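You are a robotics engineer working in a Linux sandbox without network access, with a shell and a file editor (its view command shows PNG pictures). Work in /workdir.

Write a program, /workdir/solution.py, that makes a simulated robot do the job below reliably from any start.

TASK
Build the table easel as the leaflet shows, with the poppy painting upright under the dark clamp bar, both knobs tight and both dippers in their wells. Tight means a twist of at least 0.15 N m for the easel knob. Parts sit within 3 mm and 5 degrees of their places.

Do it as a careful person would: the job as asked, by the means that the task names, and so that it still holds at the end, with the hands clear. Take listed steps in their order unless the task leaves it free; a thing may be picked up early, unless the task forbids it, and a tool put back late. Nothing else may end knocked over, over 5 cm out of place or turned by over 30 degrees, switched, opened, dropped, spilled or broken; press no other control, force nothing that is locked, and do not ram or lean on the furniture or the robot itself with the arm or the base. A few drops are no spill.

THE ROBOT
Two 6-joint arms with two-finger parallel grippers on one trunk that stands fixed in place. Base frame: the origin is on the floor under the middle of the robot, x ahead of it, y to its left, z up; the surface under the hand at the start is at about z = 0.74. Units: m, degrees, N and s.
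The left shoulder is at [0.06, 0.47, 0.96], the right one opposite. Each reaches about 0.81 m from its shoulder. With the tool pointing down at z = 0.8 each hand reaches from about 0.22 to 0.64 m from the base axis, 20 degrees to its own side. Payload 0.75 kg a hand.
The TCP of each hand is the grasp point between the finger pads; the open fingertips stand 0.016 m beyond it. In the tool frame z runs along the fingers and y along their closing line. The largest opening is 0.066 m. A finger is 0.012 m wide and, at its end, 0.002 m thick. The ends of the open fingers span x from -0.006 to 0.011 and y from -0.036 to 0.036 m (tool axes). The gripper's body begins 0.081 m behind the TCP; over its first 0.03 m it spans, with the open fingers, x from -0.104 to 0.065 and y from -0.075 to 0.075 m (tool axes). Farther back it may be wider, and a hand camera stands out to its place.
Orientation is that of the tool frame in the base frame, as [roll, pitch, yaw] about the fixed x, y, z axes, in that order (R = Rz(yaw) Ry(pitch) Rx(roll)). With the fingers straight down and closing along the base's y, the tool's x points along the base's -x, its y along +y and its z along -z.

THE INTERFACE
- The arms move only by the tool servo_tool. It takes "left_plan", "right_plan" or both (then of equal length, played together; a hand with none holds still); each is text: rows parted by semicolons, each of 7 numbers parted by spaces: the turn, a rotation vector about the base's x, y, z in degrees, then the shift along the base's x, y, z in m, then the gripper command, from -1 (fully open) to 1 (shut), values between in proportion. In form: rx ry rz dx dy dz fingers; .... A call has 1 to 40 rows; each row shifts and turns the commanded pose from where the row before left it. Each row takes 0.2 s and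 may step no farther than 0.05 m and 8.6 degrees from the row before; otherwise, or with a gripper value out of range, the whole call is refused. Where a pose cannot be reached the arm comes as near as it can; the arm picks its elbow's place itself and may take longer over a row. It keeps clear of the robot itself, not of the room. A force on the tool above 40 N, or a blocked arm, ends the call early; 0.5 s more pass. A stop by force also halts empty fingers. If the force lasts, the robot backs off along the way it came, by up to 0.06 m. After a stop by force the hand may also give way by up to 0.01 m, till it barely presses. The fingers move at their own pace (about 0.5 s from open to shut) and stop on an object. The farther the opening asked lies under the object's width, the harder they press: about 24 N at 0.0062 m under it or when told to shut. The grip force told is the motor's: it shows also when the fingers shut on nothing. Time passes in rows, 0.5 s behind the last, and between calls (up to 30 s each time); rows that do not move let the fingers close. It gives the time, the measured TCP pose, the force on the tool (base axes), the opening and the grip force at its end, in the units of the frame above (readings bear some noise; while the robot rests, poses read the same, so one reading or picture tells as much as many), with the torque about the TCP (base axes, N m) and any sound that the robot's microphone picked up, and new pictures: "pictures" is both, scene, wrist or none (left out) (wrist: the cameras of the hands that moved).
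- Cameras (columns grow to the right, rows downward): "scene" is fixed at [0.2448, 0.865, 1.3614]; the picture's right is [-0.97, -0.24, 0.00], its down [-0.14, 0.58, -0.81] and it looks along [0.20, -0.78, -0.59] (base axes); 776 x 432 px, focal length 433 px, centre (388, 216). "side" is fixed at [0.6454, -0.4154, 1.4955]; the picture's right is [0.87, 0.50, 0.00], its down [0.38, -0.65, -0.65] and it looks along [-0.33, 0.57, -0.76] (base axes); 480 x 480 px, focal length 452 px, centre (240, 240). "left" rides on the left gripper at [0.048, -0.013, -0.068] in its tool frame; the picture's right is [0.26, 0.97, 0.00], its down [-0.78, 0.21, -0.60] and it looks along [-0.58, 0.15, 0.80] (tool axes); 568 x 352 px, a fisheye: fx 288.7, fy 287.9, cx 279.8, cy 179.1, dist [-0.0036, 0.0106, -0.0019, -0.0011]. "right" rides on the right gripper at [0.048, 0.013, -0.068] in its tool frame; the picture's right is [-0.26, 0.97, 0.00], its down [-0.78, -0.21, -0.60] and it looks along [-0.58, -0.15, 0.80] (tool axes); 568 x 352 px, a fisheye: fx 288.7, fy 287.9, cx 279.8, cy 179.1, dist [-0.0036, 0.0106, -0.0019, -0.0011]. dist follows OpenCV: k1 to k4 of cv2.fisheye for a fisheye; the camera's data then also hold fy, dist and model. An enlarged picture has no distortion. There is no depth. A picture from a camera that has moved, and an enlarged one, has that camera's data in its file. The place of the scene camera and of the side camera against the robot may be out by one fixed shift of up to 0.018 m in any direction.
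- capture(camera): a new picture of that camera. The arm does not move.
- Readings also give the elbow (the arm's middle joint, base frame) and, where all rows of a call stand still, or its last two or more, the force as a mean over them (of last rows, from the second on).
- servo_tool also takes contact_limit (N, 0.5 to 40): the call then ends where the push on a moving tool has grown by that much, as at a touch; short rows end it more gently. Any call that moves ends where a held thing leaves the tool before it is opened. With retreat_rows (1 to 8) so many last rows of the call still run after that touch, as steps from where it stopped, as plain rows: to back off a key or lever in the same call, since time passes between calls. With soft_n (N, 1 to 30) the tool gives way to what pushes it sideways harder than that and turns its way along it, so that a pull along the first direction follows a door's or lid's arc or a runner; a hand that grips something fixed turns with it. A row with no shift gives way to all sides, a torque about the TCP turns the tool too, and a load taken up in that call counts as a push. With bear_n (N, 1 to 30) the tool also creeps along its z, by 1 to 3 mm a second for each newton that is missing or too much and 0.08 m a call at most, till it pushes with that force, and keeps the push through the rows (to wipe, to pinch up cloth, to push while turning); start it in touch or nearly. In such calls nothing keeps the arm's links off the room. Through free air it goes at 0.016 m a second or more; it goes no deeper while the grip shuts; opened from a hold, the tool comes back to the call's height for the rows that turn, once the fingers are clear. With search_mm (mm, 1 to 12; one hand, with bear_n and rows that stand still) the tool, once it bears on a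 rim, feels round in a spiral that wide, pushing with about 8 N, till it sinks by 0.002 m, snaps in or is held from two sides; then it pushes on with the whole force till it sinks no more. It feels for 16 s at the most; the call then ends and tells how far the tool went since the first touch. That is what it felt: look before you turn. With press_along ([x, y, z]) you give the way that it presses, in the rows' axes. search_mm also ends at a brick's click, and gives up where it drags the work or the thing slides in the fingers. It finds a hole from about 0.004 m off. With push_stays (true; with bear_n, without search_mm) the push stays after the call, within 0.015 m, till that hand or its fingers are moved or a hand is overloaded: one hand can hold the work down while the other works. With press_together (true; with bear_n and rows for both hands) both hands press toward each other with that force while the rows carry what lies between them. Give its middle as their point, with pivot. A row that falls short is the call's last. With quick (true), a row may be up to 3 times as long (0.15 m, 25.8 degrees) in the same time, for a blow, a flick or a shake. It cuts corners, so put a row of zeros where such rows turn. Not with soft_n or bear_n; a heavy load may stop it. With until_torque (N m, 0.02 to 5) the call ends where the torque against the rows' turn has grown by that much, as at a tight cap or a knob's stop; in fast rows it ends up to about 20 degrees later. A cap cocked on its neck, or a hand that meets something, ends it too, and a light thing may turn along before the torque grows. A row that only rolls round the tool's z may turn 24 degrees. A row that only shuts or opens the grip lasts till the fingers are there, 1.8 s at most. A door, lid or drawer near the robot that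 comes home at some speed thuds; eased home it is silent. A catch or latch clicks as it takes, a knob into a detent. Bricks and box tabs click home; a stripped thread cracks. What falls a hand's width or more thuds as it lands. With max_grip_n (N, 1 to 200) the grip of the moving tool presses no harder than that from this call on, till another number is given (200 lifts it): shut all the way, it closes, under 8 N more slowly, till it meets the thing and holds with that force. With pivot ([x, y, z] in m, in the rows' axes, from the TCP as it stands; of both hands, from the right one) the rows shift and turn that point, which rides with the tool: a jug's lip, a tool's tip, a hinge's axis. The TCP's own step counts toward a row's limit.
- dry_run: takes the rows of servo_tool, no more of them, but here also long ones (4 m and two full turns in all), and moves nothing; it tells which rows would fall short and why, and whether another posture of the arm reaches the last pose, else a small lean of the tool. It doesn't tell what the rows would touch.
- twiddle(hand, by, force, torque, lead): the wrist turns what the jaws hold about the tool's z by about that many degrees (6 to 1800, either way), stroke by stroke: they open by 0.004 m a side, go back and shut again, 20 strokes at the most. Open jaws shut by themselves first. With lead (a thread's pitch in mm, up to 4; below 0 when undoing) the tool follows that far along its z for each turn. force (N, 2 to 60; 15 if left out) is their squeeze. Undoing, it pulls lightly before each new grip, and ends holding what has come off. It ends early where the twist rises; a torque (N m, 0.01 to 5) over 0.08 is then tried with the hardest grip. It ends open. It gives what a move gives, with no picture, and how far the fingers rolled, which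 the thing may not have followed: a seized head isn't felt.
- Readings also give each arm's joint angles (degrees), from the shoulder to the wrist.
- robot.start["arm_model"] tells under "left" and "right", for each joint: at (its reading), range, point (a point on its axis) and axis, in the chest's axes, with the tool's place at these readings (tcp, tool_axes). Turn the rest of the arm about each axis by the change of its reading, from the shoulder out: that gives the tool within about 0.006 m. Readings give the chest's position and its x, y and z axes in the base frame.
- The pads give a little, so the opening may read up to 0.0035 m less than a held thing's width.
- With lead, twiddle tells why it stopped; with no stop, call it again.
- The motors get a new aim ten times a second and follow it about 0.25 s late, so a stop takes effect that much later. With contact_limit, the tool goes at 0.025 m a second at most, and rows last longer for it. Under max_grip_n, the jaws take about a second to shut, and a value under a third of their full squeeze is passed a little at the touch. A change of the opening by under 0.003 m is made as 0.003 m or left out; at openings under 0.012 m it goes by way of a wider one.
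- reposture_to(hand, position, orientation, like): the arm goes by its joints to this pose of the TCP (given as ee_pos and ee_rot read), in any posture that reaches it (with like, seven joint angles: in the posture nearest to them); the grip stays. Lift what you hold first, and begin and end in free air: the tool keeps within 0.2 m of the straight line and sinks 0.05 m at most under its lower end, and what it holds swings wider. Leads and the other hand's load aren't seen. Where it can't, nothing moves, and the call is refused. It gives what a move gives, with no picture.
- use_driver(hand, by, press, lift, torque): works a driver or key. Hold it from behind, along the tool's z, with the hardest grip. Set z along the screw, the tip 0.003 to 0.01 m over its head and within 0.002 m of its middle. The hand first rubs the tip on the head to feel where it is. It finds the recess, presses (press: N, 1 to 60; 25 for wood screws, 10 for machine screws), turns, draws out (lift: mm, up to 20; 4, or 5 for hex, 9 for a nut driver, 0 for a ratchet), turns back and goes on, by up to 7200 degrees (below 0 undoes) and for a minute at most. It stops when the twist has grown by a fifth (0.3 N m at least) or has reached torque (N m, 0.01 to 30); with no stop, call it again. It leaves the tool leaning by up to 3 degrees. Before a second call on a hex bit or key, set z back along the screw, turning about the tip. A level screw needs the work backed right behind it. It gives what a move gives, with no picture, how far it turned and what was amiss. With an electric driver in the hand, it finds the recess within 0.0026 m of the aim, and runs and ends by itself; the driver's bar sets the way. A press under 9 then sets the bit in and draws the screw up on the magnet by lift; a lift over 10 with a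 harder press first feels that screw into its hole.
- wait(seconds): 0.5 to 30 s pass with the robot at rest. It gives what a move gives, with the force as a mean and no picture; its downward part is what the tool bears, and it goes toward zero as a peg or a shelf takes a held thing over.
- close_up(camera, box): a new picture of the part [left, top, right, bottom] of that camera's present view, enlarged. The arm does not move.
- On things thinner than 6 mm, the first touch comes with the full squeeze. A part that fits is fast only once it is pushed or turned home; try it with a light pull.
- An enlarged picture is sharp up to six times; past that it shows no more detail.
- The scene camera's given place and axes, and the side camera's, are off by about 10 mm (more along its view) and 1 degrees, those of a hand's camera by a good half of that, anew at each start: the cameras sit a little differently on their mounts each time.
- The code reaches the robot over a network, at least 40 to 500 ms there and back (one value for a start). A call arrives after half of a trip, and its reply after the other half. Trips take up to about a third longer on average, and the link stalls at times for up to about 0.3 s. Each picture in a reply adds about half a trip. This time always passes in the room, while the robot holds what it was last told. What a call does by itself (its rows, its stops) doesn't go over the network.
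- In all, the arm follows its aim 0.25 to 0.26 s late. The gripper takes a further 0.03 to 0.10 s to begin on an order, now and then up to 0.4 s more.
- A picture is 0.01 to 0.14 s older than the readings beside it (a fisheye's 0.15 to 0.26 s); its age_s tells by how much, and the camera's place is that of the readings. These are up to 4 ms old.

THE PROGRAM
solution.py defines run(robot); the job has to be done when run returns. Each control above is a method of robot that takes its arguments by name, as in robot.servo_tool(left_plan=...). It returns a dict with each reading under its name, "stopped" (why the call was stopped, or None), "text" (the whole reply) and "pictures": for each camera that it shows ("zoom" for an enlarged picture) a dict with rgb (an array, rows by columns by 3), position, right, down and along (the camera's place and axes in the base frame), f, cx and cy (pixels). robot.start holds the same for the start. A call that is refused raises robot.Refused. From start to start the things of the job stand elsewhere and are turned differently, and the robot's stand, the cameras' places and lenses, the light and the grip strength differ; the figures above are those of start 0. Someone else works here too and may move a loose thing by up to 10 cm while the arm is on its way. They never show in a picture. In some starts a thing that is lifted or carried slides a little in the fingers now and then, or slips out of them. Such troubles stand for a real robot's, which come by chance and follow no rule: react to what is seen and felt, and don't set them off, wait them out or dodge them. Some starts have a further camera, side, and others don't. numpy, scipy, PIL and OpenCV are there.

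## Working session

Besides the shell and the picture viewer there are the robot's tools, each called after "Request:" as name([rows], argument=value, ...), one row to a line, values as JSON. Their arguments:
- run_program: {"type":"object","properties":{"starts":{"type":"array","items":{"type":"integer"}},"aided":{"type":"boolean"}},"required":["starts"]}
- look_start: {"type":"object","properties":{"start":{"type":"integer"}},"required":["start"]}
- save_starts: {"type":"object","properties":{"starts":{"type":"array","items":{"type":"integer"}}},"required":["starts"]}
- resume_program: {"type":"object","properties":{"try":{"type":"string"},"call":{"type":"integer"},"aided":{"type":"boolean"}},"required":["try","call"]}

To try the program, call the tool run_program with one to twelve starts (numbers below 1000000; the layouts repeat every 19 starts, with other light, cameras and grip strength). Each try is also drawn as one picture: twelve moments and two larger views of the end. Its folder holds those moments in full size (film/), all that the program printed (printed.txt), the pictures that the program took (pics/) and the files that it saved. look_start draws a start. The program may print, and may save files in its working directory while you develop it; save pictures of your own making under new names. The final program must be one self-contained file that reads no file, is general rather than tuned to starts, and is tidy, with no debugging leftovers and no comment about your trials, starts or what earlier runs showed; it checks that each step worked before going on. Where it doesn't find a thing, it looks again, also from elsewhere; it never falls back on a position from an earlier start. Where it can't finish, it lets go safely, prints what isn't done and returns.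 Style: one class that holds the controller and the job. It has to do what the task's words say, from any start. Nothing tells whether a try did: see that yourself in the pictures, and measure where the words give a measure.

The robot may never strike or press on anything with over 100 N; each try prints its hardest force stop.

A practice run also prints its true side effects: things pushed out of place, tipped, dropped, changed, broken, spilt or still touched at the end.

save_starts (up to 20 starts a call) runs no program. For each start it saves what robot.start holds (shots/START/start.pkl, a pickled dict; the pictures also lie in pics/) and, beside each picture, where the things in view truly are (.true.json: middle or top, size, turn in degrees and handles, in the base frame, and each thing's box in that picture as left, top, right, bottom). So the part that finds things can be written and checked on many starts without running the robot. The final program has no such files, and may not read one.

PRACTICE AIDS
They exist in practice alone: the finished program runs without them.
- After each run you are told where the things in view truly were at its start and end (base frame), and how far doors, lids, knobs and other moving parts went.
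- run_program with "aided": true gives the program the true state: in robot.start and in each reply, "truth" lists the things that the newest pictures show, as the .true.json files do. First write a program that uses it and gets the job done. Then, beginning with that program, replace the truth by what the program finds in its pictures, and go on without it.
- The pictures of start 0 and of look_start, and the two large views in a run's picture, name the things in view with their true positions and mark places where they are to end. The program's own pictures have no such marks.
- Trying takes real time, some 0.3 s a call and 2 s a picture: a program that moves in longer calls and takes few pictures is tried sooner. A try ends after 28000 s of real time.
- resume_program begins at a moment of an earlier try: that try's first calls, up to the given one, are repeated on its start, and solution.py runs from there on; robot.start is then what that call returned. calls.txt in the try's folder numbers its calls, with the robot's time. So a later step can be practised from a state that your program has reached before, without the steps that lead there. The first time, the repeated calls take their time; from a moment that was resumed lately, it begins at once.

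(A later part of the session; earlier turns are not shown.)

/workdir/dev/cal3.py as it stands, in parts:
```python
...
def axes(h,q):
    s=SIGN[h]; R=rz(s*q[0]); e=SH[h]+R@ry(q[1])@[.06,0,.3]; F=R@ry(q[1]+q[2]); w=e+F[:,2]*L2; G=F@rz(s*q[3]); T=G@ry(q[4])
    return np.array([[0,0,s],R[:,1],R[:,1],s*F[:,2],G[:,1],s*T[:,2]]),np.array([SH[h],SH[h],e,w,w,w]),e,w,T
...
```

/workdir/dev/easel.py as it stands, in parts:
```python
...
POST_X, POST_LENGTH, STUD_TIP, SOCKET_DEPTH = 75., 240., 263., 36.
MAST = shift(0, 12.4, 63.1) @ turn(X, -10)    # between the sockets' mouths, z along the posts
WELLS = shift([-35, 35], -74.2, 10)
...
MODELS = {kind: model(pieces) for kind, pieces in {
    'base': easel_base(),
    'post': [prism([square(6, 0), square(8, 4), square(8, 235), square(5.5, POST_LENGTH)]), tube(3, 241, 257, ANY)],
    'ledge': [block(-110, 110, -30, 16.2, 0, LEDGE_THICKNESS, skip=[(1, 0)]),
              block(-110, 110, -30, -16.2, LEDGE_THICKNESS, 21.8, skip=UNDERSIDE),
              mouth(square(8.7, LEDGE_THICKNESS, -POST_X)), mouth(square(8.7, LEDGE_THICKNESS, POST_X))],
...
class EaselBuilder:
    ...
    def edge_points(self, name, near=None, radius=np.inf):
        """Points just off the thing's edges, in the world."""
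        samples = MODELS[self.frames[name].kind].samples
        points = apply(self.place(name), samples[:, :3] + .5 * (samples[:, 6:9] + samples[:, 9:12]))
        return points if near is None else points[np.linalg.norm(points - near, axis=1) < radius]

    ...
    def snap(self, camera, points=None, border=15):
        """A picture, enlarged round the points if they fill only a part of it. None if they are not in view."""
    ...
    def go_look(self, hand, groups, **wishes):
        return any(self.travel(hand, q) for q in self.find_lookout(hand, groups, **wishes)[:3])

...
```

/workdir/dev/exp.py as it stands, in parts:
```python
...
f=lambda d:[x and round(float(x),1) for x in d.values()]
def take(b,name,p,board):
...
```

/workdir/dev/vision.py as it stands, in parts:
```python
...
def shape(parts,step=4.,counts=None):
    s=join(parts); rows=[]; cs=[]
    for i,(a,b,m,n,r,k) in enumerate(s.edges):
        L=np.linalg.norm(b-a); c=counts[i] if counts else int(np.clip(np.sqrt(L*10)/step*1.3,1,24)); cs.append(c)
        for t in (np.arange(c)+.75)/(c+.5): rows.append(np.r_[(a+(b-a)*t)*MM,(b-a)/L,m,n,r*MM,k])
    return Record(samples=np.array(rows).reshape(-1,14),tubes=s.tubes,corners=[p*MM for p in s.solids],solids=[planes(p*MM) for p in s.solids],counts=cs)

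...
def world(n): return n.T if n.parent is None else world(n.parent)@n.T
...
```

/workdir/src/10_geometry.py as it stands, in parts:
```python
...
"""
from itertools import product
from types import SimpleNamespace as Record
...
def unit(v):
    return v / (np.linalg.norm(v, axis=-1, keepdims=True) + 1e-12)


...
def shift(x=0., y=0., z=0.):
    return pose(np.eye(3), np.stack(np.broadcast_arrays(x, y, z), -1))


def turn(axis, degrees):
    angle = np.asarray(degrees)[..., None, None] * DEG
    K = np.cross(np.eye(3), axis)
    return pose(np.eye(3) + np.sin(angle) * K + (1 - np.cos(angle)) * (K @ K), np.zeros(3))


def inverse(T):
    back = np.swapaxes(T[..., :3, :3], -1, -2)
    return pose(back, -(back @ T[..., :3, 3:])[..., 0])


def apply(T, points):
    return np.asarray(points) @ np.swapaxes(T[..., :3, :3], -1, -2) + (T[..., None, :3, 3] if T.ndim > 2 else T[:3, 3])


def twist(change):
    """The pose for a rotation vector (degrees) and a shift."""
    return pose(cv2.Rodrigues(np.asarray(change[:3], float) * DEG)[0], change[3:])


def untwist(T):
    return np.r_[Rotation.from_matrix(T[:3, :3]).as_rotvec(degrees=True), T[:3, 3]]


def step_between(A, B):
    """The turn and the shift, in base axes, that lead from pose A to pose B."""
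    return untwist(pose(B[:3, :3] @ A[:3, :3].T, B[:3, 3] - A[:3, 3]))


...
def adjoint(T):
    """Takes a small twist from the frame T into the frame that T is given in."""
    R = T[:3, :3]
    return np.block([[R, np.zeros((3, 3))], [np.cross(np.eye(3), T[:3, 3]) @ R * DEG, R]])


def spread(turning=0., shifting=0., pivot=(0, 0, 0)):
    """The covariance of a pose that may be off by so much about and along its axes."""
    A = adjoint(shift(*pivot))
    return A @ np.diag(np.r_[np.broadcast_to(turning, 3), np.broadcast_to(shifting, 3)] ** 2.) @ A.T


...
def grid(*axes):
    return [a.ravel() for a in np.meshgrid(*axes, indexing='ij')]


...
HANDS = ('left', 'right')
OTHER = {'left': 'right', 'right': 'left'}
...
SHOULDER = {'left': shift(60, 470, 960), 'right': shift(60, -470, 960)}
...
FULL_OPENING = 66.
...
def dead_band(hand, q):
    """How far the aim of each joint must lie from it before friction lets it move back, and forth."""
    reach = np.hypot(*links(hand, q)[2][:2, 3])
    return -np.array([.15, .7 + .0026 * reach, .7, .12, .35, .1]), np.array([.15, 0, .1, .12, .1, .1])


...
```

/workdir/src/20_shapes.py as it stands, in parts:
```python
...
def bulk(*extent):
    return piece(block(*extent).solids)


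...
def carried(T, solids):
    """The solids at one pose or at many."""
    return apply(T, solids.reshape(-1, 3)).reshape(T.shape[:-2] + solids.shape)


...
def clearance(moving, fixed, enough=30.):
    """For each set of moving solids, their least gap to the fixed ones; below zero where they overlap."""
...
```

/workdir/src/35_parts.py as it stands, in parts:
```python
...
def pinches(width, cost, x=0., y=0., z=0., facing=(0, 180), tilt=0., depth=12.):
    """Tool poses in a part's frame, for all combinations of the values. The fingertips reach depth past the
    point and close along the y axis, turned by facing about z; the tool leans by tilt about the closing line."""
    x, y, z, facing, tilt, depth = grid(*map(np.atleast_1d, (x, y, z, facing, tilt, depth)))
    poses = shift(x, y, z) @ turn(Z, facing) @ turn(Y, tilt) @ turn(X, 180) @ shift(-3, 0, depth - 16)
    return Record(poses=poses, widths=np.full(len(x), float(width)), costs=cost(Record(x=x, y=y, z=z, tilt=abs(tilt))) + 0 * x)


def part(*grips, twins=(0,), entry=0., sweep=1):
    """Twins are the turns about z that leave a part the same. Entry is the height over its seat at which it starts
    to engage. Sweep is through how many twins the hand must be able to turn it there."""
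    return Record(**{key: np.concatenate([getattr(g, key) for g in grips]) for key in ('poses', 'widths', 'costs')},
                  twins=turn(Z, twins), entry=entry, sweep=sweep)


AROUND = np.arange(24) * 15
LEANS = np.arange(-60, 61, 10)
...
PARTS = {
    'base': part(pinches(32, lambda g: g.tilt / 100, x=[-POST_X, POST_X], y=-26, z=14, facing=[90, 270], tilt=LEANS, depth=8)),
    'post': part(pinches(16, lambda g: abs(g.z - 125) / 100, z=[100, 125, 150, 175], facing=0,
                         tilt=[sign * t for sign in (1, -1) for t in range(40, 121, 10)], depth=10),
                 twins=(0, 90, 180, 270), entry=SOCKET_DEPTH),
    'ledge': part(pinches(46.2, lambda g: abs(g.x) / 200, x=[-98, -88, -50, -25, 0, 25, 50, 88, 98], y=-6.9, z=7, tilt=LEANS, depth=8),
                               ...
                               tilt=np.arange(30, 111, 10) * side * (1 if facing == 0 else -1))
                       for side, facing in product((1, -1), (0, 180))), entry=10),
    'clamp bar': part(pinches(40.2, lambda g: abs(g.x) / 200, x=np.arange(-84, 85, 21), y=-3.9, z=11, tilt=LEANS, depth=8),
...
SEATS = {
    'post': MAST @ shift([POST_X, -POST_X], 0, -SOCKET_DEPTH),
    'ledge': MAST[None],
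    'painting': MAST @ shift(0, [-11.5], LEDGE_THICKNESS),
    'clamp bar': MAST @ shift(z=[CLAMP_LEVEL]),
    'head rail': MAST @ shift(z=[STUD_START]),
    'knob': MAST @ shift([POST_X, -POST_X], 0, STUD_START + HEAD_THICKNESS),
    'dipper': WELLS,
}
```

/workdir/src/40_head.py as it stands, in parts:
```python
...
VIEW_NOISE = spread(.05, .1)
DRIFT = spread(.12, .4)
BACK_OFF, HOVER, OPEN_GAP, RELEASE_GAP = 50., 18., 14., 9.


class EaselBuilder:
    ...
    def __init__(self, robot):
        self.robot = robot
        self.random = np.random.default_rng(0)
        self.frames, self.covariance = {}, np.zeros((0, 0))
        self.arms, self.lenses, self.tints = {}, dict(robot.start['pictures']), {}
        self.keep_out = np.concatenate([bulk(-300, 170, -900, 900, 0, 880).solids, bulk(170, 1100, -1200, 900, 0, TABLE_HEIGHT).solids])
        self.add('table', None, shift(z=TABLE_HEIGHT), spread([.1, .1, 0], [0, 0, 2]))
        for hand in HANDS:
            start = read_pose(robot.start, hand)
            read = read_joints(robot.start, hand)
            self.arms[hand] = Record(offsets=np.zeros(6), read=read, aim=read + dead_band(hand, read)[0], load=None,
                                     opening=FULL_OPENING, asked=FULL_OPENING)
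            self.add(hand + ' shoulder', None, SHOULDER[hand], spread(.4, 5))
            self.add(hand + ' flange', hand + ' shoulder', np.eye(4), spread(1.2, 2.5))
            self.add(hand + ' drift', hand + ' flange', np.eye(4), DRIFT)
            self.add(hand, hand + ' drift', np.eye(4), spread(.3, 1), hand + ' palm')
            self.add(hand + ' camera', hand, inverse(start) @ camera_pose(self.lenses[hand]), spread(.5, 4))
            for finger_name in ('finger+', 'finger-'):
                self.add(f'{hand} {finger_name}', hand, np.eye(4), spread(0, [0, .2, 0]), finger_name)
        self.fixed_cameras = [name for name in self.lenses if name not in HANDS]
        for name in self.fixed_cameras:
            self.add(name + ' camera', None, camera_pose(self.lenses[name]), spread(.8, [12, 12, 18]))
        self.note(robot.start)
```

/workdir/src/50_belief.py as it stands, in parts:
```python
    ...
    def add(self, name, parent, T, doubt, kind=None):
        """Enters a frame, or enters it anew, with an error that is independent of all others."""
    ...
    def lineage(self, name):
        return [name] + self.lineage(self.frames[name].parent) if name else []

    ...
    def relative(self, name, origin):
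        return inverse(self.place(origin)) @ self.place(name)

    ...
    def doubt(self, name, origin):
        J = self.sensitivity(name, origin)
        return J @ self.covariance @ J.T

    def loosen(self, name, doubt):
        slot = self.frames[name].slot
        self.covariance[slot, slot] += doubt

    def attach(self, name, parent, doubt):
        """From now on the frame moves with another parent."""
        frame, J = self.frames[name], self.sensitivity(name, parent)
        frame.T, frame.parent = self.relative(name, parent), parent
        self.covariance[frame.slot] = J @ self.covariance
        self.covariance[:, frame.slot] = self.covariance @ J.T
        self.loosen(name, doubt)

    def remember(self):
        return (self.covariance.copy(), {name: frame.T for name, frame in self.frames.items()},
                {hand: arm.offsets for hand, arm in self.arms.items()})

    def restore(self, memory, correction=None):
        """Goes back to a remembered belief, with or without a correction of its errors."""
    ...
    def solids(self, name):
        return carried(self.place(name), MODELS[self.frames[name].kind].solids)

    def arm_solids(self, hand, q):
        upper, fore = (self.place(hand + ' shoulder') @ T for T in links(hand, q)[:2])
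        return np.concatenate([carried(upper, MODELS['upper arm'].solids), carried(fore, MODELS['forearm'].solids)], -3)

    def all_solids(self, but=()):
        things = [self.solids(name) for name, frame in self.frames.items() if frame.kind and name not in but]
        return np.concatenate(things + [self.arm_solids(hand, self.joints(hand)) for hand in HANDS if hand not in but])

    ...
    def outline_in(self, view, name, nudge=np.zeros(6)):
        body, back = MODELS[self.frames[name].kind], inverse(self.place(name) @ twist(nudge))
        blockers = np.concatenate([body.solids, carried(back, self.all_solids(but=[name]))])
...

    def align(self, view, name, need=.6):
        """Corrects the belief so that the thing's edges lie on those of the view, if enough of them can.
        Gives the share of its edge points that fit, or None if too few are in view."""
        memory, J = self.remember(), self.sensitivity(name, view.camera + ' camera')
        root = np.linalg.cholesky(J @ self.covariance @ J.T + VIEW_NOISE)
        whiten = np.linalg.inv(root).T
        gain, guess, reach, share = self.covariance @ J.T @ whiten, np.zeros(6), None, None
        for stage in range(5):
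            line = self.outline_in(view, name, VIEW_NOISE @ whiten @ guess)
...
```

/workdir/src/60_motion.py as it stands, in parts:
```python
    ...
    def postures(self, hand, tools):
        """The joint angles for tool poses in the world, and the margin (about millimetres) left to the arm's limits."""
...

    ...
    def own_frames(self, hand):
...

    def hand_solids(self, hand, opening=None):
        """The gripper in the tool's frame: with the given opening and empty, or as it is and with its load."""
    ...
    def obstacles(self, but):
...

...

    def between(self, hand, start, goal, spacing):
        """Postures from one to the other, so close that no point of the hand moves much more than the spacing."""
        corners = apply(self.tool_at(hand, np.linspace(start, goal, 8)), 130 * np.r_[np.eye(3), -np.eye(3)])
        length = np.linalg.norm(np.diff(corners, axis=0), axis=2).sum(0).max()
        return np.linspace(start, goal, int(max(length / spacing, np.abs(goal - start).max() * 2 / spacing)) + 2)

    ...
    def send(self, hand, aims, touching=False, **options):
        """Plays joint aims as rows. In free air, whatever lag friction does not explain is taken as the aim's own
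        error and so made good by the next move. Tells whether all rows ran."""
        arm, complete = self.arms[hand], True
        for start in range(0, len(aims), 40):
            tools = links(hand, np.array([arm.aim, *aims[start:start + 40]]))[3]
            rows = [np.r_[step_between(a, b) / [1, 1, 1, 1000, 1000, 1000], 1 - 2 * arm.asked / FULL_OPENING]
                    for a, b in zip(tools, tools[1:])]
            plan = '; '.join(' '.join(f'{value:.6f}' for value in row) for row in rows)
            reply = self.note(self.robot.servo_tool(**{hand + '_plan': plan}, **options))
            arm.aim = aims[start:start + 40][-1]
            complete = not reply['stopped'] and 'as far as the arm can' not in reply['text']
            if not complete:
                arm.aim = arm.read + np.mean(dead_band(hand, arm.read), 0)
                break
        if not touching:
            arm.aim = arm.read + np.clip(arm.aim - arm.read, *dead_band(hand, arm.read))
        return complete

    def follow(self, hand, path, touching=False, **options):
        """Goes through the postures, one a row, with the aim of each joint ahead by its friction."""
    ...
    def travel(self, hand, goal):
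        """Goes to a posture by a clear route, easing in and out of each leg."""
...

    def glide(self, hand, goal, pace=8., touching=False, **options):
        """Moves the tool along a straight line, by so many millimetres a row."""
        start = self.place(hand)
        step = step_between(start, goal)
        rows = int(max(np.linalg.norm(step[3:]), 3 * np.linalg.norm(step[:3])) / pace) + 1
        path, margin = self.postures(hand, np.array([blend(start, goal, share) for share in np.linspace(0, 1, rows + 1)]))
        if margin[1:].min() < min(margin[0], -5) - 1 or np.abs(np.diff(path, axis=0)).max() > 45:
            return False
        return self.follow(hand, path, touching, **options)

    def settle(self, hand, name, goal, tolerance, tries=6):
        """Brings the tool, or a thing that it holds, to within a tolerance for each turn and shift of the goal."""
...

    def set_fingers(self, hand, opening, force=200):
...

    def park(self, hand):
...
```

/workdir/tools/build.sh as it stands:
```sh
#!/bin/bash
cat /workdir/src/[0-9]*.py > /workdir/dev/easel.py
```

```bash
cd /workdir; python3 - <<'EOF'
s=open('src/35_parts.py').read()
a=s.index("def part("); b=s.index("AROUND = ")
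s=s[:a]+'''def part(*grips, twins=(0,), entry=0., sweep=1, skews=(0,)):
    """Twins are the turns about z that leave a part the same. Entry is the height over its seat at which it starts
    to engage. Sweep is through how many twins the hand must be able to turn it there. A thin part may be taken
    with the fingers skewed against it; they square it once it is free."""
    return Record(**{key: np.concatenate([getattr(g, key) for g in grips]) for key in ('poses', 'widths', 'costs')},
                  twins=turn(Z, twins), entry=entry, sweep=sweep, skews=skews)


def skewed(degrees):
    return shift(z=10) @ turn(X, degrees) @ shift(z=-10)


'''+s[b:]
s=s.replace("""    'base': part(pinches(32, lambda g: g.tilt / 100, x=[-POST_X, POST_X], y=-26, z=14, facing=[90, 270], tilt=LEANS, depth=8)),
""","""    'base': part(pinches(32, lambda g: g.tilt / 100, x=[-POST_X, POST_X], y=-24, z=14, facing=[90, 270], tilt=LEANS, depth=8),
                 pinches(60.8, lambda g: g.tilt / 100, y=-74.6, z=14, tilt=LEANS, depth=8)),
""")
s=s.replace("for side, facing in product((1, -1), (0, 180))), entry=10),","for side, facing in product((1, -1), (0, 180))), entry=10, skews=(0, -10, 10, -18, 18, -26, 26)),")
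s=s.replace("""    'dipper': WELLS,
}
""","""    'dipper': WELLS,
}
HOSTS = {kind: 'base' if kind in ('post', 'dipper') else 'mast' for kind in SEATS}
""")
open('src/35_parts.py','w').write(s)
s=open('src/40_head.py').read()
s=s.replace("BACK_OFF, HOVER, OPEN_GAP, RELEASE_GAP = 50., 18., 14., 9.\n","""MAST_PLAY = spread([.6, .4, .4], .2, MAST[:3, 3])
NUDGED = spread([0, 0, .8], [2, 2, 0])
BACK_OFF, LIFT, HOVER, OPEN_GAP, RELEASE_GAP = 50., 45., 18., 14., 9.
HANDOVER_COST = 1.3
THREAD_PITCH, THREAD_TURN, TIGHT = 1., 2160., .23


def require(condition, complaint):
    if not condition:
        raise RuntimeError(complaint)
""")
s=s.replace("        self.frames, self.covariance = {}, np.zeros((0, 0))\n","        self.frames, self.covariance = {}, np.zeros((0, 0))\n        self.lost, self.filled = set(), {}\n")
open('src/40_head.py','w').write(s)

s=open('src/60_motion.py').read()
s=s.replace("""            complete = not reply['stopped'] and 'as far as the arm can' not in reply['text']
            if not complete:
                arm.aim = arm.read + np.mean(dead_band(hand, arm.read), 0)
                break
""","""            complete = not reply['stopped'] and 'as far as the arm can' not in reply['text']
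            if not complete:
                arm.aim = arm.read + np.mean(dead_band(hand, arm.read), 0)
            self.check_hold(hand)
            if not complete:
                break
""")
s=s.replace("""    def glide(self""","""    def move_to(self, hand, tool):
        require(self.travel(hand, self.postures(hand, tool)[0]), f'the {hand} arm found no clear way')

    def glide(self""")
s=s.replace("""    def between(self""","""    def swept(self, hand, tools):
        \"\"\"The room that the arm and its load take in these tool poses.\"\"\"
        parts = carried(tools, self.hand_solids(hand)), self.arm_solids(hand, self.postures(hand, tools)[0])
        return np.concatenate(parts, 1).reshape(-1, 8, 3)

    def between(self""")
open('src/60_motion.py','w').write(s)
EOF
cat > src/65_planning.py <<'EOF'
    # ------------------------------------------------------------ planning grips

    def named(self, kind, parents):
        return [name for name, frame in self.frames.items() if frame.kind == kind and frame.parent in parents]

    def scenery(self, but=()):
        """Everything but the arms, their loads and the named things."""
        return self.obstacles([*but, *(name for hand in HANDS for name in self.own_frames(hand))])

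    def reach_for(self, hand, tools):
        """How easily the arm makes each run of tool poses (first axis): at most 1, and 0 if it can't."""
        q, margin = self.postures(hand, tools)
        return np.sqrt(np.clip(np.minimum(margin.min(0), 70 - np.abs(np.diff(q, axis=0)).max((0, -1))) / 40, 0, 1))

    def room_for(self, hand, tools, openings, fixed, wanted=True):
        """How freely the open gripper passes through each run of tool poses: at most 1, and 0 if it can't."""
        room, openings = np.zeros(tools.shape[1:-2]), np.minimum(openings, FULL_OPENING)
        for opening in np.unique(openings):
            chosen = np.broadcast_to(wanted & (openings == opening), room.shape).copy()
            room[chosen] = 1
            for run in tools:
                if chosen.any():
                    gaps = clearance(carried(run[chosen], self.hand_solids(hand, opening)), fixed, 7.)
                    room[chosen] = np.clip((gaps - 1.5) / 5.5, 0, room[chosen])
                    chosen &= room > 0
        return room

    @staticmethod
    def runs(tools, *lifts):
        """The poses that the tool passes as it comes to each of these, and as it moves on by each lift."""
        return np.array([tools @ shift(z=-BACK_OFF), tools @ shift(z=-BACK_OFF / 2), tools, *(shift(*lift) @ tools for lift in lifts)])

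    def seat_runs(self, kind, seat, grips):
        part = PARTS[kind]
        return self.runs(seat @ part.twins[:, None] @ grips, *np.outer([.25, .6, 1], (part.entry + HOVER) * seat[:3, 2]))

    @staticmethod
    def merit(reach, room):
        return np.where((reach > 0) & (room > 0), reach + room / 2, -np.inf)

    def rate(self, hand, tools, openings, fixed):
        reach = self.reach_for(hand, tools)
        return self.merit(reach, self.room_for(hand, tools, openings, fixed, reach > 0))

    def rate_taking(self, hand, name, gone=()):
        """The merit of each skew, twin and grip for taking a thing from where it lies."""
        part, fixed = PARTS[self.frames[name].kind], self.scenery(gone)
        tools = self.place(name) @ part.twins[:, None] @ part.poses
        return np.array([self.rate(hand, self.runs(tools @ skewed(skew), LIFT * Z), part.widths + OPEN_GAP, fixed) - abs(skew) / 40
                         for skew in part.skews])

    def rate_seating(self, hand, name, seat, grips, widths):
        """The merit of each twin and grip for bringing a thing down into a seat, given in the world."""
        return self.rate(hand, self.seat_runs(self.frames[name].kind, seat, grips), widths + RELEASE_GAP, self.scenery([name]))

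    def rate_grips(self, hand, name, seat):
        part = PARTS[self.frames[name].kind]
        return np.sort(self.rate_seating(hand, name, seat, part.poses, part.widths), 0)[-part.sweep] - part.costs

    def rate_sites(self, sites):
        """The merit of building the rest with the base at each of these poses."""
        built = np.concatenate([MODELS['base'].solids, bulk(-400, 400, -400, 400, -20, 0).solids])
        total, gone = np.zeros(len(sites)), []
        for kind, seats in SEATS.items():
            part, names, merits = PARTS[kind], self.named(kind, ['table']), []
            takes = [{hand: self.rate_taking(hand, name, gone).max((0, 1)) for hand in HANDS} for name in names]
            bodies = carried(seats, MODELS[kind].solids)
            for k, seat in enumerate(seats):
                tools, puts = self.seat_runs(kind, seat, part.poses), {}
                for hand in HANDS:
                    room = self.room_for(hand, tools, part.widths + RELEASE_GAP, np.concatenate([built, *np.delete(bodies, k, 0)]))
                    reach = np.zeros((len(sites),) + room.shape)
                    reach[:, room > 0] = [self.reach_for(hand, site @ tools[[0, 2, -1]][:, room > 0]) for site in sites]
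                    puts[hand] = np.sort(self.merit(reach, room), 1)[:, -part.sweep] - part.costs
                merits.append([np.max([np.maximum(np.minimum(puts[hand], take[hand] + .3), puts[hand] - HANDOVER_COST * (
                    1 if len(part.twins) < 6 and take[OTHER[hand]].max() > -np.inf else 2.5)).max(1) for hand in HANDS], 0) for take in takes])
            merits = np.maximum(merits, -10)
            total += np.maximum(np.trace(merits), np.trace(merits[::-1]))
            built, gone = np.concatenate([built, *bodies]), gone + names
        return total

    def plan_handover(self, giver, name, grip, width, wanted):
        """Where the giver should hold out a thing and how the other hand should take it, best first.
        Wanted is the merit of each grip for what the taker has to do next."""
        taker, part, body = OTHER[giver], PARTS[self.frames[name].kind], MODELS[self.frames[name].kind].solids
        tools = self.runs(part.twins[:, None] @ part.poses)
        giving = np.concatenate([body, *carried(self.runs(grip), self.hand_solids(giver, min(width + RELEASE_GAP, FULL_OPENING)))])
        room = self.room_for(taker, tools, part.widths + OPEN_GAP, giving, wanted > -np.inf)
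        twins, grips = np.nonzero(room > .6)
        count, fixed = 1500, self.scenery([name])
        tilts = self.random.uniform(0, 45, count) * self.random.integers(0, 2, count)
        places = (shift(*self.random.uniform([230, -260, 850], [540, 260, 1150], (count, 3)).T) @ turn(Z, self.random.uniform(0, 360, count))
                  @ turn(X, tilts) @ turn(Z, self.random.uniform(0, 360, count)) @ shift(*-body.mean((0, 1))))
        usable = np.flatnonzero(self.reach_for(giver, self.runs(places @ grip)) > .6)
        usable = usable[clearance(np.concatenate([carried(places[usable], giving), self.arm_solids(
            giver, self.postures(giver, places[usable] @ grip)[0])[:, 1:]], 1), fixed) > 25]
        if not len(usable) or not len(grips):
            return
        reach = self.reach_for(taker, places[usable, None] @ tools[::2, None, twins, grips])
        merit = np.where(reach > .6, reach / 2 + wanted[grips] - tilts[usable, None] / 90, -np.inf)
        for _ in range(40):
            m, g = np.unravel_index(np.argmax(merit), merit.shape)
            if merit[m, g] == -np.inf:
                return
            place, run = places[usable[m]], places[usable[m]] @ tools[:, twins[g], grips[g]]
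            arms = self.arm_solids(taker, self.postures(taker, run)[0])[:, 1:], self.arm_solids(giver, self.postures(giver, place @ grip)[0])
            hands = carried(run, self.hand_solids(taker, FULL_OPENING)), carried(place, giving)
            if min(clearance(hands[0], np.r_[fixed, arms[1]]).min(), clearance(arms[0], np.r_[fixed, arms[1], hands[1]]).min()) > 20:
                yield Record(place=place, twin=twins[g], grip=grips[g], merit=merit[m, g])
                merit[:, g] = -np.inf
            merit[m] = -np.inf

    def plan_passing(self, giver, name, grip, width, puts):
        """The next handover on the way to a grip that can seat the thing: to the other hand, or there and back."""
        taker, part = OTHER[giver], PARTS[self.frames[name].kind]
        plan = next(self.plan_handover(giver, name, grip, width, puts[taker]), None)
        if plan is None and puts[giver].max() > -np.inf:
            outward = np.linalg.norm(apply(part.poses, -100 * Z)[:, 0] - apply(grip, -100 * Z), axis=1) / 150 - part.costs
            for there in islice(self.plan_handover(giver, name, grip, width, outward), 6):
                back = next(self.plan_handover(taker, name, part.poses[there.grip], part.widths[there.grip], puts[giver]), None)
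                if back:
                    there.merit = back.merit - HANDOVER_COST
                    return there
        return plan

    def plan_fetch(self, names, seat):
        """Which of the things to take for a seat, with which hand and how."""
        part, options = PARTS[self.frames[names[0]].kind], []
        puts = {hand: self.rate_grips(hand, names[0], seat) for hand in HANDS}
        for name, hand in product(names, HANDS):
            takes = self.rate_taking(hand, name) + self.random.uniform(0, .1, len(part.costs))
            for g in np.flatnonzero(takes.max((0, 1)) > -np.inf):
                skew, twin = np.unravel_index(np.argmax(takes[..., g]), takes.shape[:2])
                options.append(Record(name=name, hand=hand, skew=part.skews[skew], twin=twin, grip=g, ease=takes[skew, twin, g],
                                      merit=takes[skew, twin, g] + puts[hand][g]))
        best = max(options, key=lambda option: option.merit, default=None)
        if best is None or best.merit > 3 - 2 * HANDOVER_COST:
            return best
        tried = []
        while options and len(tried) < 8:
            tips = [apply(part.poses[option.grip], -100 * Z) for option in tried]
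            option = max(options, key=lambda o: o.ease - part.costs[o.grip] / 2 + min(
                [200] + [np.linalg.norm(apply(part.poses[o.grip], -100 * Z) - tip) for tip in tips]) / 200)
            options.remove(option)
            tried.append(option)
            passing = self.plan_passing(option.hand, option.name, part.poses[option.grip], part.widths[option.grip], puts)
            if passing:
                option.merit = max(option.merit, option.ease - part.costs[option.grip] / 2 + passing.merit - .5 - HANDOVER_COST)
        best = max(tried + [best], key=lambda option: option.merit)
        return best if best.merit > -np.inf else None

EOF
cat > src/70_handling.py <<'EOF'
    # ------------------------------------------------------------ handling

    def play_in_hand(self, name, turning, shifting):
        """A doubt about the fingertips of the hand that holds a thing, as a doubt of the thing."""
        A = adjoint(inverse(self.frames[name].T))
        return A @ spread(turning, shifting, (3, 0, 8)) @ A.T

    def check_hold(self, hand):
        arm = self.arms[hand]
        if arm.load and arm.opening < max(arm.width - 8, 1):
            name, arm.load = arm.load, None
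            self.attach(name, 'table', np.zeros((6, 6)))
            self.lost.add(name)
            require(False, f'the {name} slipped out of the fingers')

    def check_load(self, hand, slack=1.):
        """Looks how the load sits in the fingers now."""
        name = self.arms[hand].load
        self.loosen(name, self.play_in_hand(name, np.multiply([.7, 4, .7], slack), np.multiply([4, .2, 4], slack)))
        view = self.snap(hand)
        self.check_hold(hand)
        return self.follow_up(view, name, self.play_in_hand(name, [4, 20, 4], [10, 1, 10]))

    def close_on(self, hand, name, grip, width):
        """Shuts the fingers. They centre and square the thing; along the pads it stays where it was."""
        arm = self.arms[hand]
        off = untwist(self.relative(name, hand) @ grip) * [0, 1, 0, 1, 0, 1]
        self.set_fingers(hand, 0)
        if not max(width - 5, 1) < arm.opening < width + 5:
            self.set_fingers(hand, width + OPEN_GAP)
            self.back_off(hand)
            self.lost.update([name] if self.frames[name].parent == 'table' else [])
            require(False, f'the fingers missed the {name}')
        arm.load, arm.width = name, width
        self.add(name, hand, twist(off) @ inverse(grip), np.zeros((6, 6)))
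        self.loosen(name, self.play_in_hand(name, [1.5, 2, 1.5], [1.5, .5, 1.5]))

    def release(self, hand):
        arm = self.arms[hand]
        arm.load = None
        self.set_fingers(hand, arm.width + RELEASE_GAP + 1)

    def back_off(self, hand):
        self.glide(hand, self.place(hand) @ shift(z=-BACK_OFF), 6)

    def grasp(self, hand, name, twin, grip, skew=0):
        """Goes to a thing, makes sure that it still is where it was seen, and shuts the fingers on it."""
        part = PARTS[self.frames[name].kind]
        self.relabel(name, part.twins[twin])
        tool, planned = part.poses[grip] @ skewed(skew), self.place(name)
        self.set_fingers(hand, part.widths[grip] + OPEN_GAP)
        self.move_to(hand, planned @ tool @ shift(z=-BACK_OFF))
        for back, tolerance in ((20, [1, 1, 1, 2, 1.5, 4]), (0, [.8, .8, .8, 1.5, 1, 1.5])):
            self.loosen(name, spread([.2, .2, .5], [1, 1, .3]))
            if not self.follow_up(self.snap(hand), name, spread([3, 3, 5], [8, 8, 3])):
                self.lost.update([name] if self.frames[name].parent == 'table' else [])
                self.glide(hand, planned @ tool @ shift(z=-BACK_OFF))
                require(False, f'the {name} is not where it was seen')
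            require(back == 0 or np.linalg.norm(((self.place(name) - planned) @ tool)[:3, 3]) < 8, f'the {name} has moved')
            self.settle(hand, hand, self.place(name) @ tool @ shift(z=-back), tolerance)
        self.close_on(hand, name, part.poses[grip], part.widths[grip])

    def pick_up(self, plan):
        self.park(OTHER[plan.hand])
        self.grasp(plan.hand, plan.name, plan.twin, plan.grip, plan.skew)
        self.glide(plan.hand, shift(z=LIFT) @ self.place(plan.hand), 4)
        self.check_load(plan.hand)

    def hand_over(self, giver, seat):
        taker, name, width = OTHER[giver], self.arms[giver].load, self.arms[giver].width
        puts = {hand: self.rate_grips(hand, name, seat) for hand in HANDS}
        plan = self.plan_passing(giver, name, self.relative(giver, name), width, puts)
        require(plan, f'no grip can bring the {name} to its place')
        self.park(taker)
        self.move_to(giver, plan.place @ self.relative(giver, name))
        self.check_load(giver)
        self.grasp(taker, name, plan.twin, plan.grip)
        self.release(giver)
        self.back_off(giver)
        self.park(giver)
        self.check_load(taker)

    def set_down(self, hand, place):
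        """Stands the load on the table."""
        name = self.arms[hand].load
        self.move_to(hand, shift(z=LIFT) @ place @ self.relative(hand, name))
        self.check_load(hand)
        self.settle(hand, name, shift(z=12) @ place, [1, 1, 1, 2, 2, 3])
        self.glide(hand, shift(z=-4) @ place @ self.relative(hand, name), 3, touching=True)
        self.add(name, 'table', inverse(self.place('table')) @ place, spread([.1, .1, 2], [3, 3, .2]))
        self.release(hand)
        self.back_off(hand)
        if not self.follow_up(self.snap(hand), name, spread([0, 0, 5], [10, 10, 0])):
            self.lost.add(name)

EOF
cat > src/80_fitting.py <<'EOF'
    # ------------------------------------------------------------ fitting a part

    def easel(self):
        return [name for name, frame in self.frames.items() if frame.kind and 'base' in self.lineage(name)]

    def nudge_easel(self):
        """Allows for what a touch may have done to the easel."""
        self.loosen('base', NUDGED)
        self.loosen('mast', MAST_PLAY / 2)

    def inspect(self, hand, name, spot, across=None, avoid=None, reach=130):
        """Looks with a free hand at a part and at the easel round a spot. Tells whether both were made out."""
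        around = {other: self.edge_points(other, spot, reach) for other in self.easel() if other != name}
        around = sorted((other for other in around if len(around[other]) > 10), key=lambda other: -len(around[other]))[:3]
        groups = [self.edge_points(name, spot, reach), *(self.edge_points(other, spot, reach) for other in around)]
        if not self.go_look(hand, [np.concatenate(groups[1:]), groups[0]], across=across, avoid=avoid):
            return False
        view = self.snap(hand, np.concatenate(groups))
        for held in HANDS:
            self.check_hold(held)
        return bool(view and self.sight_easel(view, around) and (self.align(view, name) or 0) >= FITS)

    def sight_easel(self, view, names):
        """Aligns parts of the easel; if none fits, the easel is sought farther off."""
        names = sorted(names, key=lambda name: -len(self.outline_in(view, name).uv))
        found = self.follow_up(view, names[0], spread([0, 0, 4], [10, 10, 0]), 'base')
        return any([found] + [(self.align(view, name) or 0) >= FITS for name in names[1:]])

    def crosswise(self, hand):
        return unit(self.place(hand + ' camera')[:3, 2] * [1, 1, 0])

    def error_at(self, name, seat):
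        """How far a part is from a seat, in the seat's axes."""
        return untwist(inverse(self.place(HOSTS[self.frames[name].kind]) @ seat) @ self.place(name))

    def choose_twin(self, hand, name, seat):
        """The turn about its axis in which the held part is best brought to a seat, or None. A part that is to be
        screwed on starts at the beginning of the longest stroke, which is given too."""
        part, grip = PARTS[self.frames[name].kind], self.relative(hand, name)
        merit = self.rate_seating(hand, name, seat, grip[None], np.array([self.arms[hand].width]))[:, 0]
        if part.sweep == 1:
            return Record(turn=part.twins[np.argmax(merit)]) if merit.max() > -np.inf else None
        q = self.postures(hand, seat @ part.twins @ grip)[0]
        linked = (merit > -np.inf) & (np.roll(merit, 1) > -np.inf) & (np.abs(q - np.roll(q, 1, 0)).max(1) < 45)
        lengths = [np.argmin(np.r_[np.roll(linked, -k - 1)[::-1], False]) for k in range(len(linked))]
        spare = max(max(lengths) - 14, 0)
        return Record(turn=part.twins[np.argmax(lengths) - spare // 2], stroke=15. * (max(lengths) - spare)) if max(lengths) > 1 else None

    def line_up(self, hand, name, seat):
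        """Brings the load over its seat and measures, from several sides, how the two lie to each other."""
        kind, watcher = self.frames[name].kind, OTHER[hand]
        entry, host = PARTS[kind].entry, HOSTS[kind]
        for _ in range(2):
            hover = self.place(host) @ seat @ shift(z=entry + HOVER) @ self.relative(hand, name)
            if np.linalg.norm(step_between(self.place(hand), hover)) > 12:
                self.move_to(hand, hover)
            self.check_load(hand)
        tools = self.place(host) @ seat @ shift(z=np.linspace(entry + HOVER, 0, 4)) @ self.relative(hand, name)
        avoid = self.swept(hand, np.r_[tools, tools[-1:] @ shift(z=-BACK_OFF)])
        spot, seen = apply(self.place(host) @ seat, entry * Z), 0
        for look in range(6):
            seen += self.inspect(watcher, name, spot, self.crosswise(watcher) if look else None, avoid)
            if seen >= 2 and np.diag(self.doubt(name, host))[3:5].max() < 1.2 ** 2:
                break
        require(seen, f'the {name} and its place could not be seen together')

    def lower(self, hand, name, seat):
        """Lowers the load along its seat's axis and presses it home. If it catches, it is raised again."""
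        kind = self.frames[name].kind
        entry, rest = PARTS[kind].entry, THREAD_PITCH * THREAD_TURN / 360 if kind == 'knob' else 0

        def at(height):
            return self.place(HOSTS[kind]) @ seat @ shift(z=height)

        self.settle(hand, name, at(entry + 8), [1.5, 1.5, 1.5, 2, 2, 4])
        self.check_load(hand, .3)
        require(self.settle(hand, name, at(entry + 6), [.8, .8, .5, .8, .8, 3]), f'the {name} could not be lined up')
        heights = [height for height in entry - np.r_[3, 10, 19, 28, 38, 60:300:35] if height > rest + 3] + [rest - 1]
        for k, height in enumerate(heights):
            self.glide(hand, at(height) @ self.relative(hand, name), 3, touching=True)
            if k in (1, 4) or height == heights[-1]:
                self.check_load(hand, .5)
            error = self.error_at(name, seat @ shift(z=height))
            if error[5] > 8 or np.abs(error[:2]).max() > 5:
                break
        else:
            for press in (3, 6, 9):
                self.glide(hand, at(rest - press) @ self.relative(hand, name), 2, touching=True)
                if self.error_at(name, seat)[5] < rest + 1.5 and press > 3:
                    break
            if self.error_at(name, seat)[5] < rest + 3.5:
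                return
        self.glide(hand, at(entry + HOVER) @ self.relative(hand, name), 4)
        self.nudge_easel()
        require(False, f'the {name} caught on its way down')

    def seat_part(self, name, seat, rise=0.):
        """Enters a part as one of the easel, free only in the ways that its seat leaves it."""
        kind = self.frames[name].kind
        self.add(name, 'base' if kind == 'dipper' else 'mast', seat @ shift(z=rise),
                 spread([.7, .5, .5], [3 if kind == 'painting' else .4, .5, 2]))

    def check_seated(self, hand, name, seat):
        """Measures how far a part that was let go is from its seat."""
        spot, seen = self.solids(name).mean((0, 1)), 0
        for look in range(4):
            seen += self.inspect(hand, name, spot, self.crosswise(hand) if look else None, reach=170)
            if seen and np.all(np.abs(untwist(inverse(seat) @ self.frames[name].T)[3:]) + np.sqrt(
                    np.diag(self.doubt(name, self.frames[name].parent)))[3:] < 2.5):
                return True
        return bool(seen) and np.abs(untwist(inverse(seat) @ self.frames[name].T)[3:]).max() < 2.8

    def insert(self, hand, name, seat, start):
        seat = seat @ start.turn
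        self.park(OTHER[hand])
        self.line_up(hand, name, seat)
        self.lower(hand, name, seat)
        if self.frames[name].kind == 'knob':
            self.screw_down(hand, name, seat, start.stroke)
        else:
            self.glide(hand, self.place(hand), touching=True)
            self.seat_part(name, seat)
            self.release(hand)
        self.back_off(hand)
        self.nudge_easel()
        self.park(hand)
        return self.check_seated(OTHER[hand], name, seat)

    # ------------------------------------------------------------ the knobs

    def swing(self, hand, seat, grip, start, end, press=0.):
        """Turns the tool about the stud, from one angle to another."""
        angles = np.linspace(start, end, int(abs(end - start) / 7) + 2)
        tools = self.place('mast') @ seat @ shift(z=-press) @ turn(Z, angles) @ grip
        return self.follow(hand, self.postures(hand, tools)[0], touching=press > 0)

    def twist_felt(self, hand, seat):
        axis, tool, torque = (self.place('mast') @ seat)[:3, 2], self.place(hand)[:3, 2], self.reply[hand + '_ft_torque']
        return np.dot(torque, axis), np.dot(torque, tool) / np.dot(axis, tool)

    def regrip_knob(self, hand, name, seat, grip, angle):
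        """Opens the fingers, turns them back to the start of the stroke and shuts them on the knob."""
        self.release(hand)
        self.swing(hand, self.frames[name].T, grip, angle, 0)
        self.loosen('base', NUDGED / 4)
        require(self.follow_up(self.snap(hand), name, spread([0, 0, 3], [6, 6, 0]), 'base'), f'the {name} is not on its stud')
        self.settle(hand, hand, self.place(name) @ grip, [1.5, 1.5, 3, 1, 1, 1.2], 4)
        self.set_fingers(hand, 0)
        require(self.arms[hand].opening > self.arms[hand].width - 3, f'the {name} is not on its stud')

    def screw_down(self, hand, name, seat, stroke):
        part, held = PARTS['knob'], self.relative(hand, name)
        grip = part.poses[np.argmax(part.poses[:, :3, 2] @ held[:3, 2])]
        turned, hard = 0., 0
        self.arms[hand].load = None
        while turned < 2 * THREAD_TURN and hard < 3:
            rise = max(THREAD_TURN - turned, 0) / 360 * THREAD_PITCH
            self.seat_part(name, seat, rise)
            if turned:
                self.regrip_knob(hand, name, seat, grip, angle)
            angle, felt, tool = 0., [], grip if turned else held
            while angle > -stroke and sum(f[1] > .14 for f in felt) < 4:
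                step = min(max(THREAD_TURN - 150 - turned, 8), stroke + angle)
                self.swing(hand, seat @ shift(z=rise), tool, angle, angle - step, 1 if turned else 3)
                angle, turned = angle - step, turned + step
                felt.append(self.twist_felt(hand, seat))
            print('   stroke', turned, np.round(np.array(felt).T, 2).tolist(), self.arms[hand].opening)
            hard += sum(f[1] > .14 for f in felt) >= 4
        self.release(hand)

EOF
cat > src/90_job.py <<'EOF'
    # ------------------------------------------------------------ the steps

    def sites(self):
        """Free poses for the base between the boards, as near to the robot as the table allows."""
        boards = np.array([self.place(name) for name in ('left board', 'right board')])
        front = np.concatenate([self.solids(name) for name in ('left board', 'right board')])[..., 0].min()
        ahead, aside, yaw = grid([-25, 15, 60], np.arange(-45, 46, 15), np.arange(0, 360, 15))
        sites = shift(0, boards[:, 1, 3].mean() + aside, self.place('table')[2, 3]) @ turn(Z, yaw)
        sites = shift(front + ahead - carried(sites, MODELS['base'].solids)[..., 0].min((1, 2))) @ sites
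        raised = carried(sites @ shift(z=3), MODELS['base'].solids)
        return sites[clearance(raised, self.all_solids(['base', *(name for hand in HANDS for name in self.own_frames(hand))])) > 9]

    def place_base(self):
        """Stands the base where the arms can work on it best."""
        part, sites = PARTS['base'], self.sites()
        merits = self.rate_sites(np.r_[self.place('base')[None], sites])
        present, merits = merits[0], merits[1:]
        takes = {hand: self.rate_taking(hand, 'base')[0, 0] - part.costs for hand in HANDS}
        best = Record(merit=present + 1.2, hand=None)
        for k in np.argsort(-merits)[:60]:
            for hand in HANDS:
                ease = takes[hand] + self.rate(hand, self.runs(sites[k] @ part.poses, LIFT * Z), part.widths + RELEASE_GAP, self.scenery(['base']))
                if merits[k] + ease.max() / 3 > best.merit:
                    best = Record(merit=merits[k] + ease.max() / 3, name='base', hand=hand, twin=0, grip=np.argmax(ease), skew=0, site=k)
        if best.hand:
            self.pick_up(best)
            self.set_down(best.hand, sites[best.site])
        return not best.hand or merits[best.site] > merits.max() - 1

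    def fit(self, kind, index):
        """Fetches a part, unless a hand has it already, and puts it into one of its seats."""
        seat = SEATS[kind][index]
        if not self.named(kind, HANDS):
            plan = self.plan_fetch(self.named(kind, ['table']), self.place('base') @ seat)
            require(plan, f'no grip can bring the {kind} to its place')
            self.pick_up(plan)
        name = self.named(kind, HANDS)[0]
        for _ in range(4):
            hand = self.frames[name].parent
            start = self.choose_twin(hand, name, self.place('base') @ seat)
            if start:
                return self.insert(hand, name, seat, start)
            self.hand_over(hand, self.place('base') @ seat)
        return False

    def persist(self, step, *arguments):
        for _ in range(4):
            try:
                self.find_lost()
                if step(*arguments):
                    return True
                print('not done:', step.__name__, *arguments)
            except RuntimeError as setback:
                print('setback:', setback)
        return False

    def steps(self):
        yield 'base', self.place_base, ()
        for kind, seats in SEATS.items():
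            places = (self.place('base') @ seats)[:, :3, 3]
            for index in np.argsort(-np.linalg.norm(places - SHOULDER['right' if kind == 'dipper' else 'left'][:3, 3], axis=1)):
                yield kind, self.fit, (kind, index)
EOF
python3 - <<'EOF'
s=open('src/10_geometry.py').read().replace("from itertools import product","from itertools import islice, product"); open('src/10_geometry.py','w').write(s)
s=open('src/50_belief.py').read()
s=s.replace("def align(self, view, name, need=.6):","def align(self, view, name, need=FITS):")
s=s.replace("""    def remember(self):""","""    def relabel(self, name, twin):
        \"\"\"Turns the frame of a thing into that of one of its twins.\"\"\"
        frame, A = self.frames[name], adjoint(inverse(twin))
        frame.T = frame.T @ twin
        self.covariance[frame.slot] = A @ self.covariance[frame.slot]
        self.covariance[:, frame.slot] = self.covariance[:, frame.slot] @ A.T

    def remember(self):""")
s+='''
    def follow_up(self, view, name, doubt, carrier=None):
        """Aligns a thing. Unless it fits well, it is also sought as if it, or its carrier, had moved by about the doubt."""
        before = self.remember()
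        near, after = self.align(view, name) or 0, self.remember()
        if near < .85:
            self.restore(before)
            self.loosen(carrier or name, doubt)
            if (self.align(view, name) or 0) >= max(near + .1, .7):
                return True
            self.restore(after)
        return near >= FITS

'''
open('src/50_belief.py','w').write(s)
s=open('src/40_head.py').read().replace("DRIFT = spread(.12, .4)\n","DRIFT = spread(.12, .4)\nFITS = .6\n"); open('src/40_head.py','w').write(s)
s=open('src/50_belief.py').read()
s=s.replace("if frame.kind and name not in but]","if frame.kind and name not in {*but, *self.lost}]"); open('src/50_belief.py','w').write(s)
EOF
tools/build.sh; cat runs/012_start11/solution.py
```

```text
import sys; sys.path.insert(0,'/workdir/dev')
from aid import *
def run(robot):
    b=Debug(robot); seed_truth(b,robot.start['truth'])
    things=[n for n in b.frames if b.frames[n].parent=='table']
    f=lambda d:[x and round(float(x),1) for x in d]
    for h in HANDS:
        for w in (66,40,20):
            b.set_fingers(h,w); print(f(b.observe(h,[h+' finger+',h+' finger-']).values()),end=' ')
        b.set_fingers(h,66)
    print(b.park('right'))
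    for h in HANDS:
        for k in range(7):
            names=['base',h+' board']
            ok=b.go_look(h,[b.edge_points(n) for n in names[:1+(k<4)]],distance=(300,400) if k<3 else (220,330),eagerness=1 if k<2 else -.3)
            v=b.snap(h); names=sorted(things,key=lambda n:-len(b.outline_in(v,n).uv))
            print(h,ok,b.joints(h).round(),f([b.align(v,n) for n in names]))
        b.park(h)
    for c in b.fixed_cameras:
        print(c,f([b.observe(c,[n])[n] for n in ('base','left board','right board')]))
    b.checkpoint('surveyed')
```

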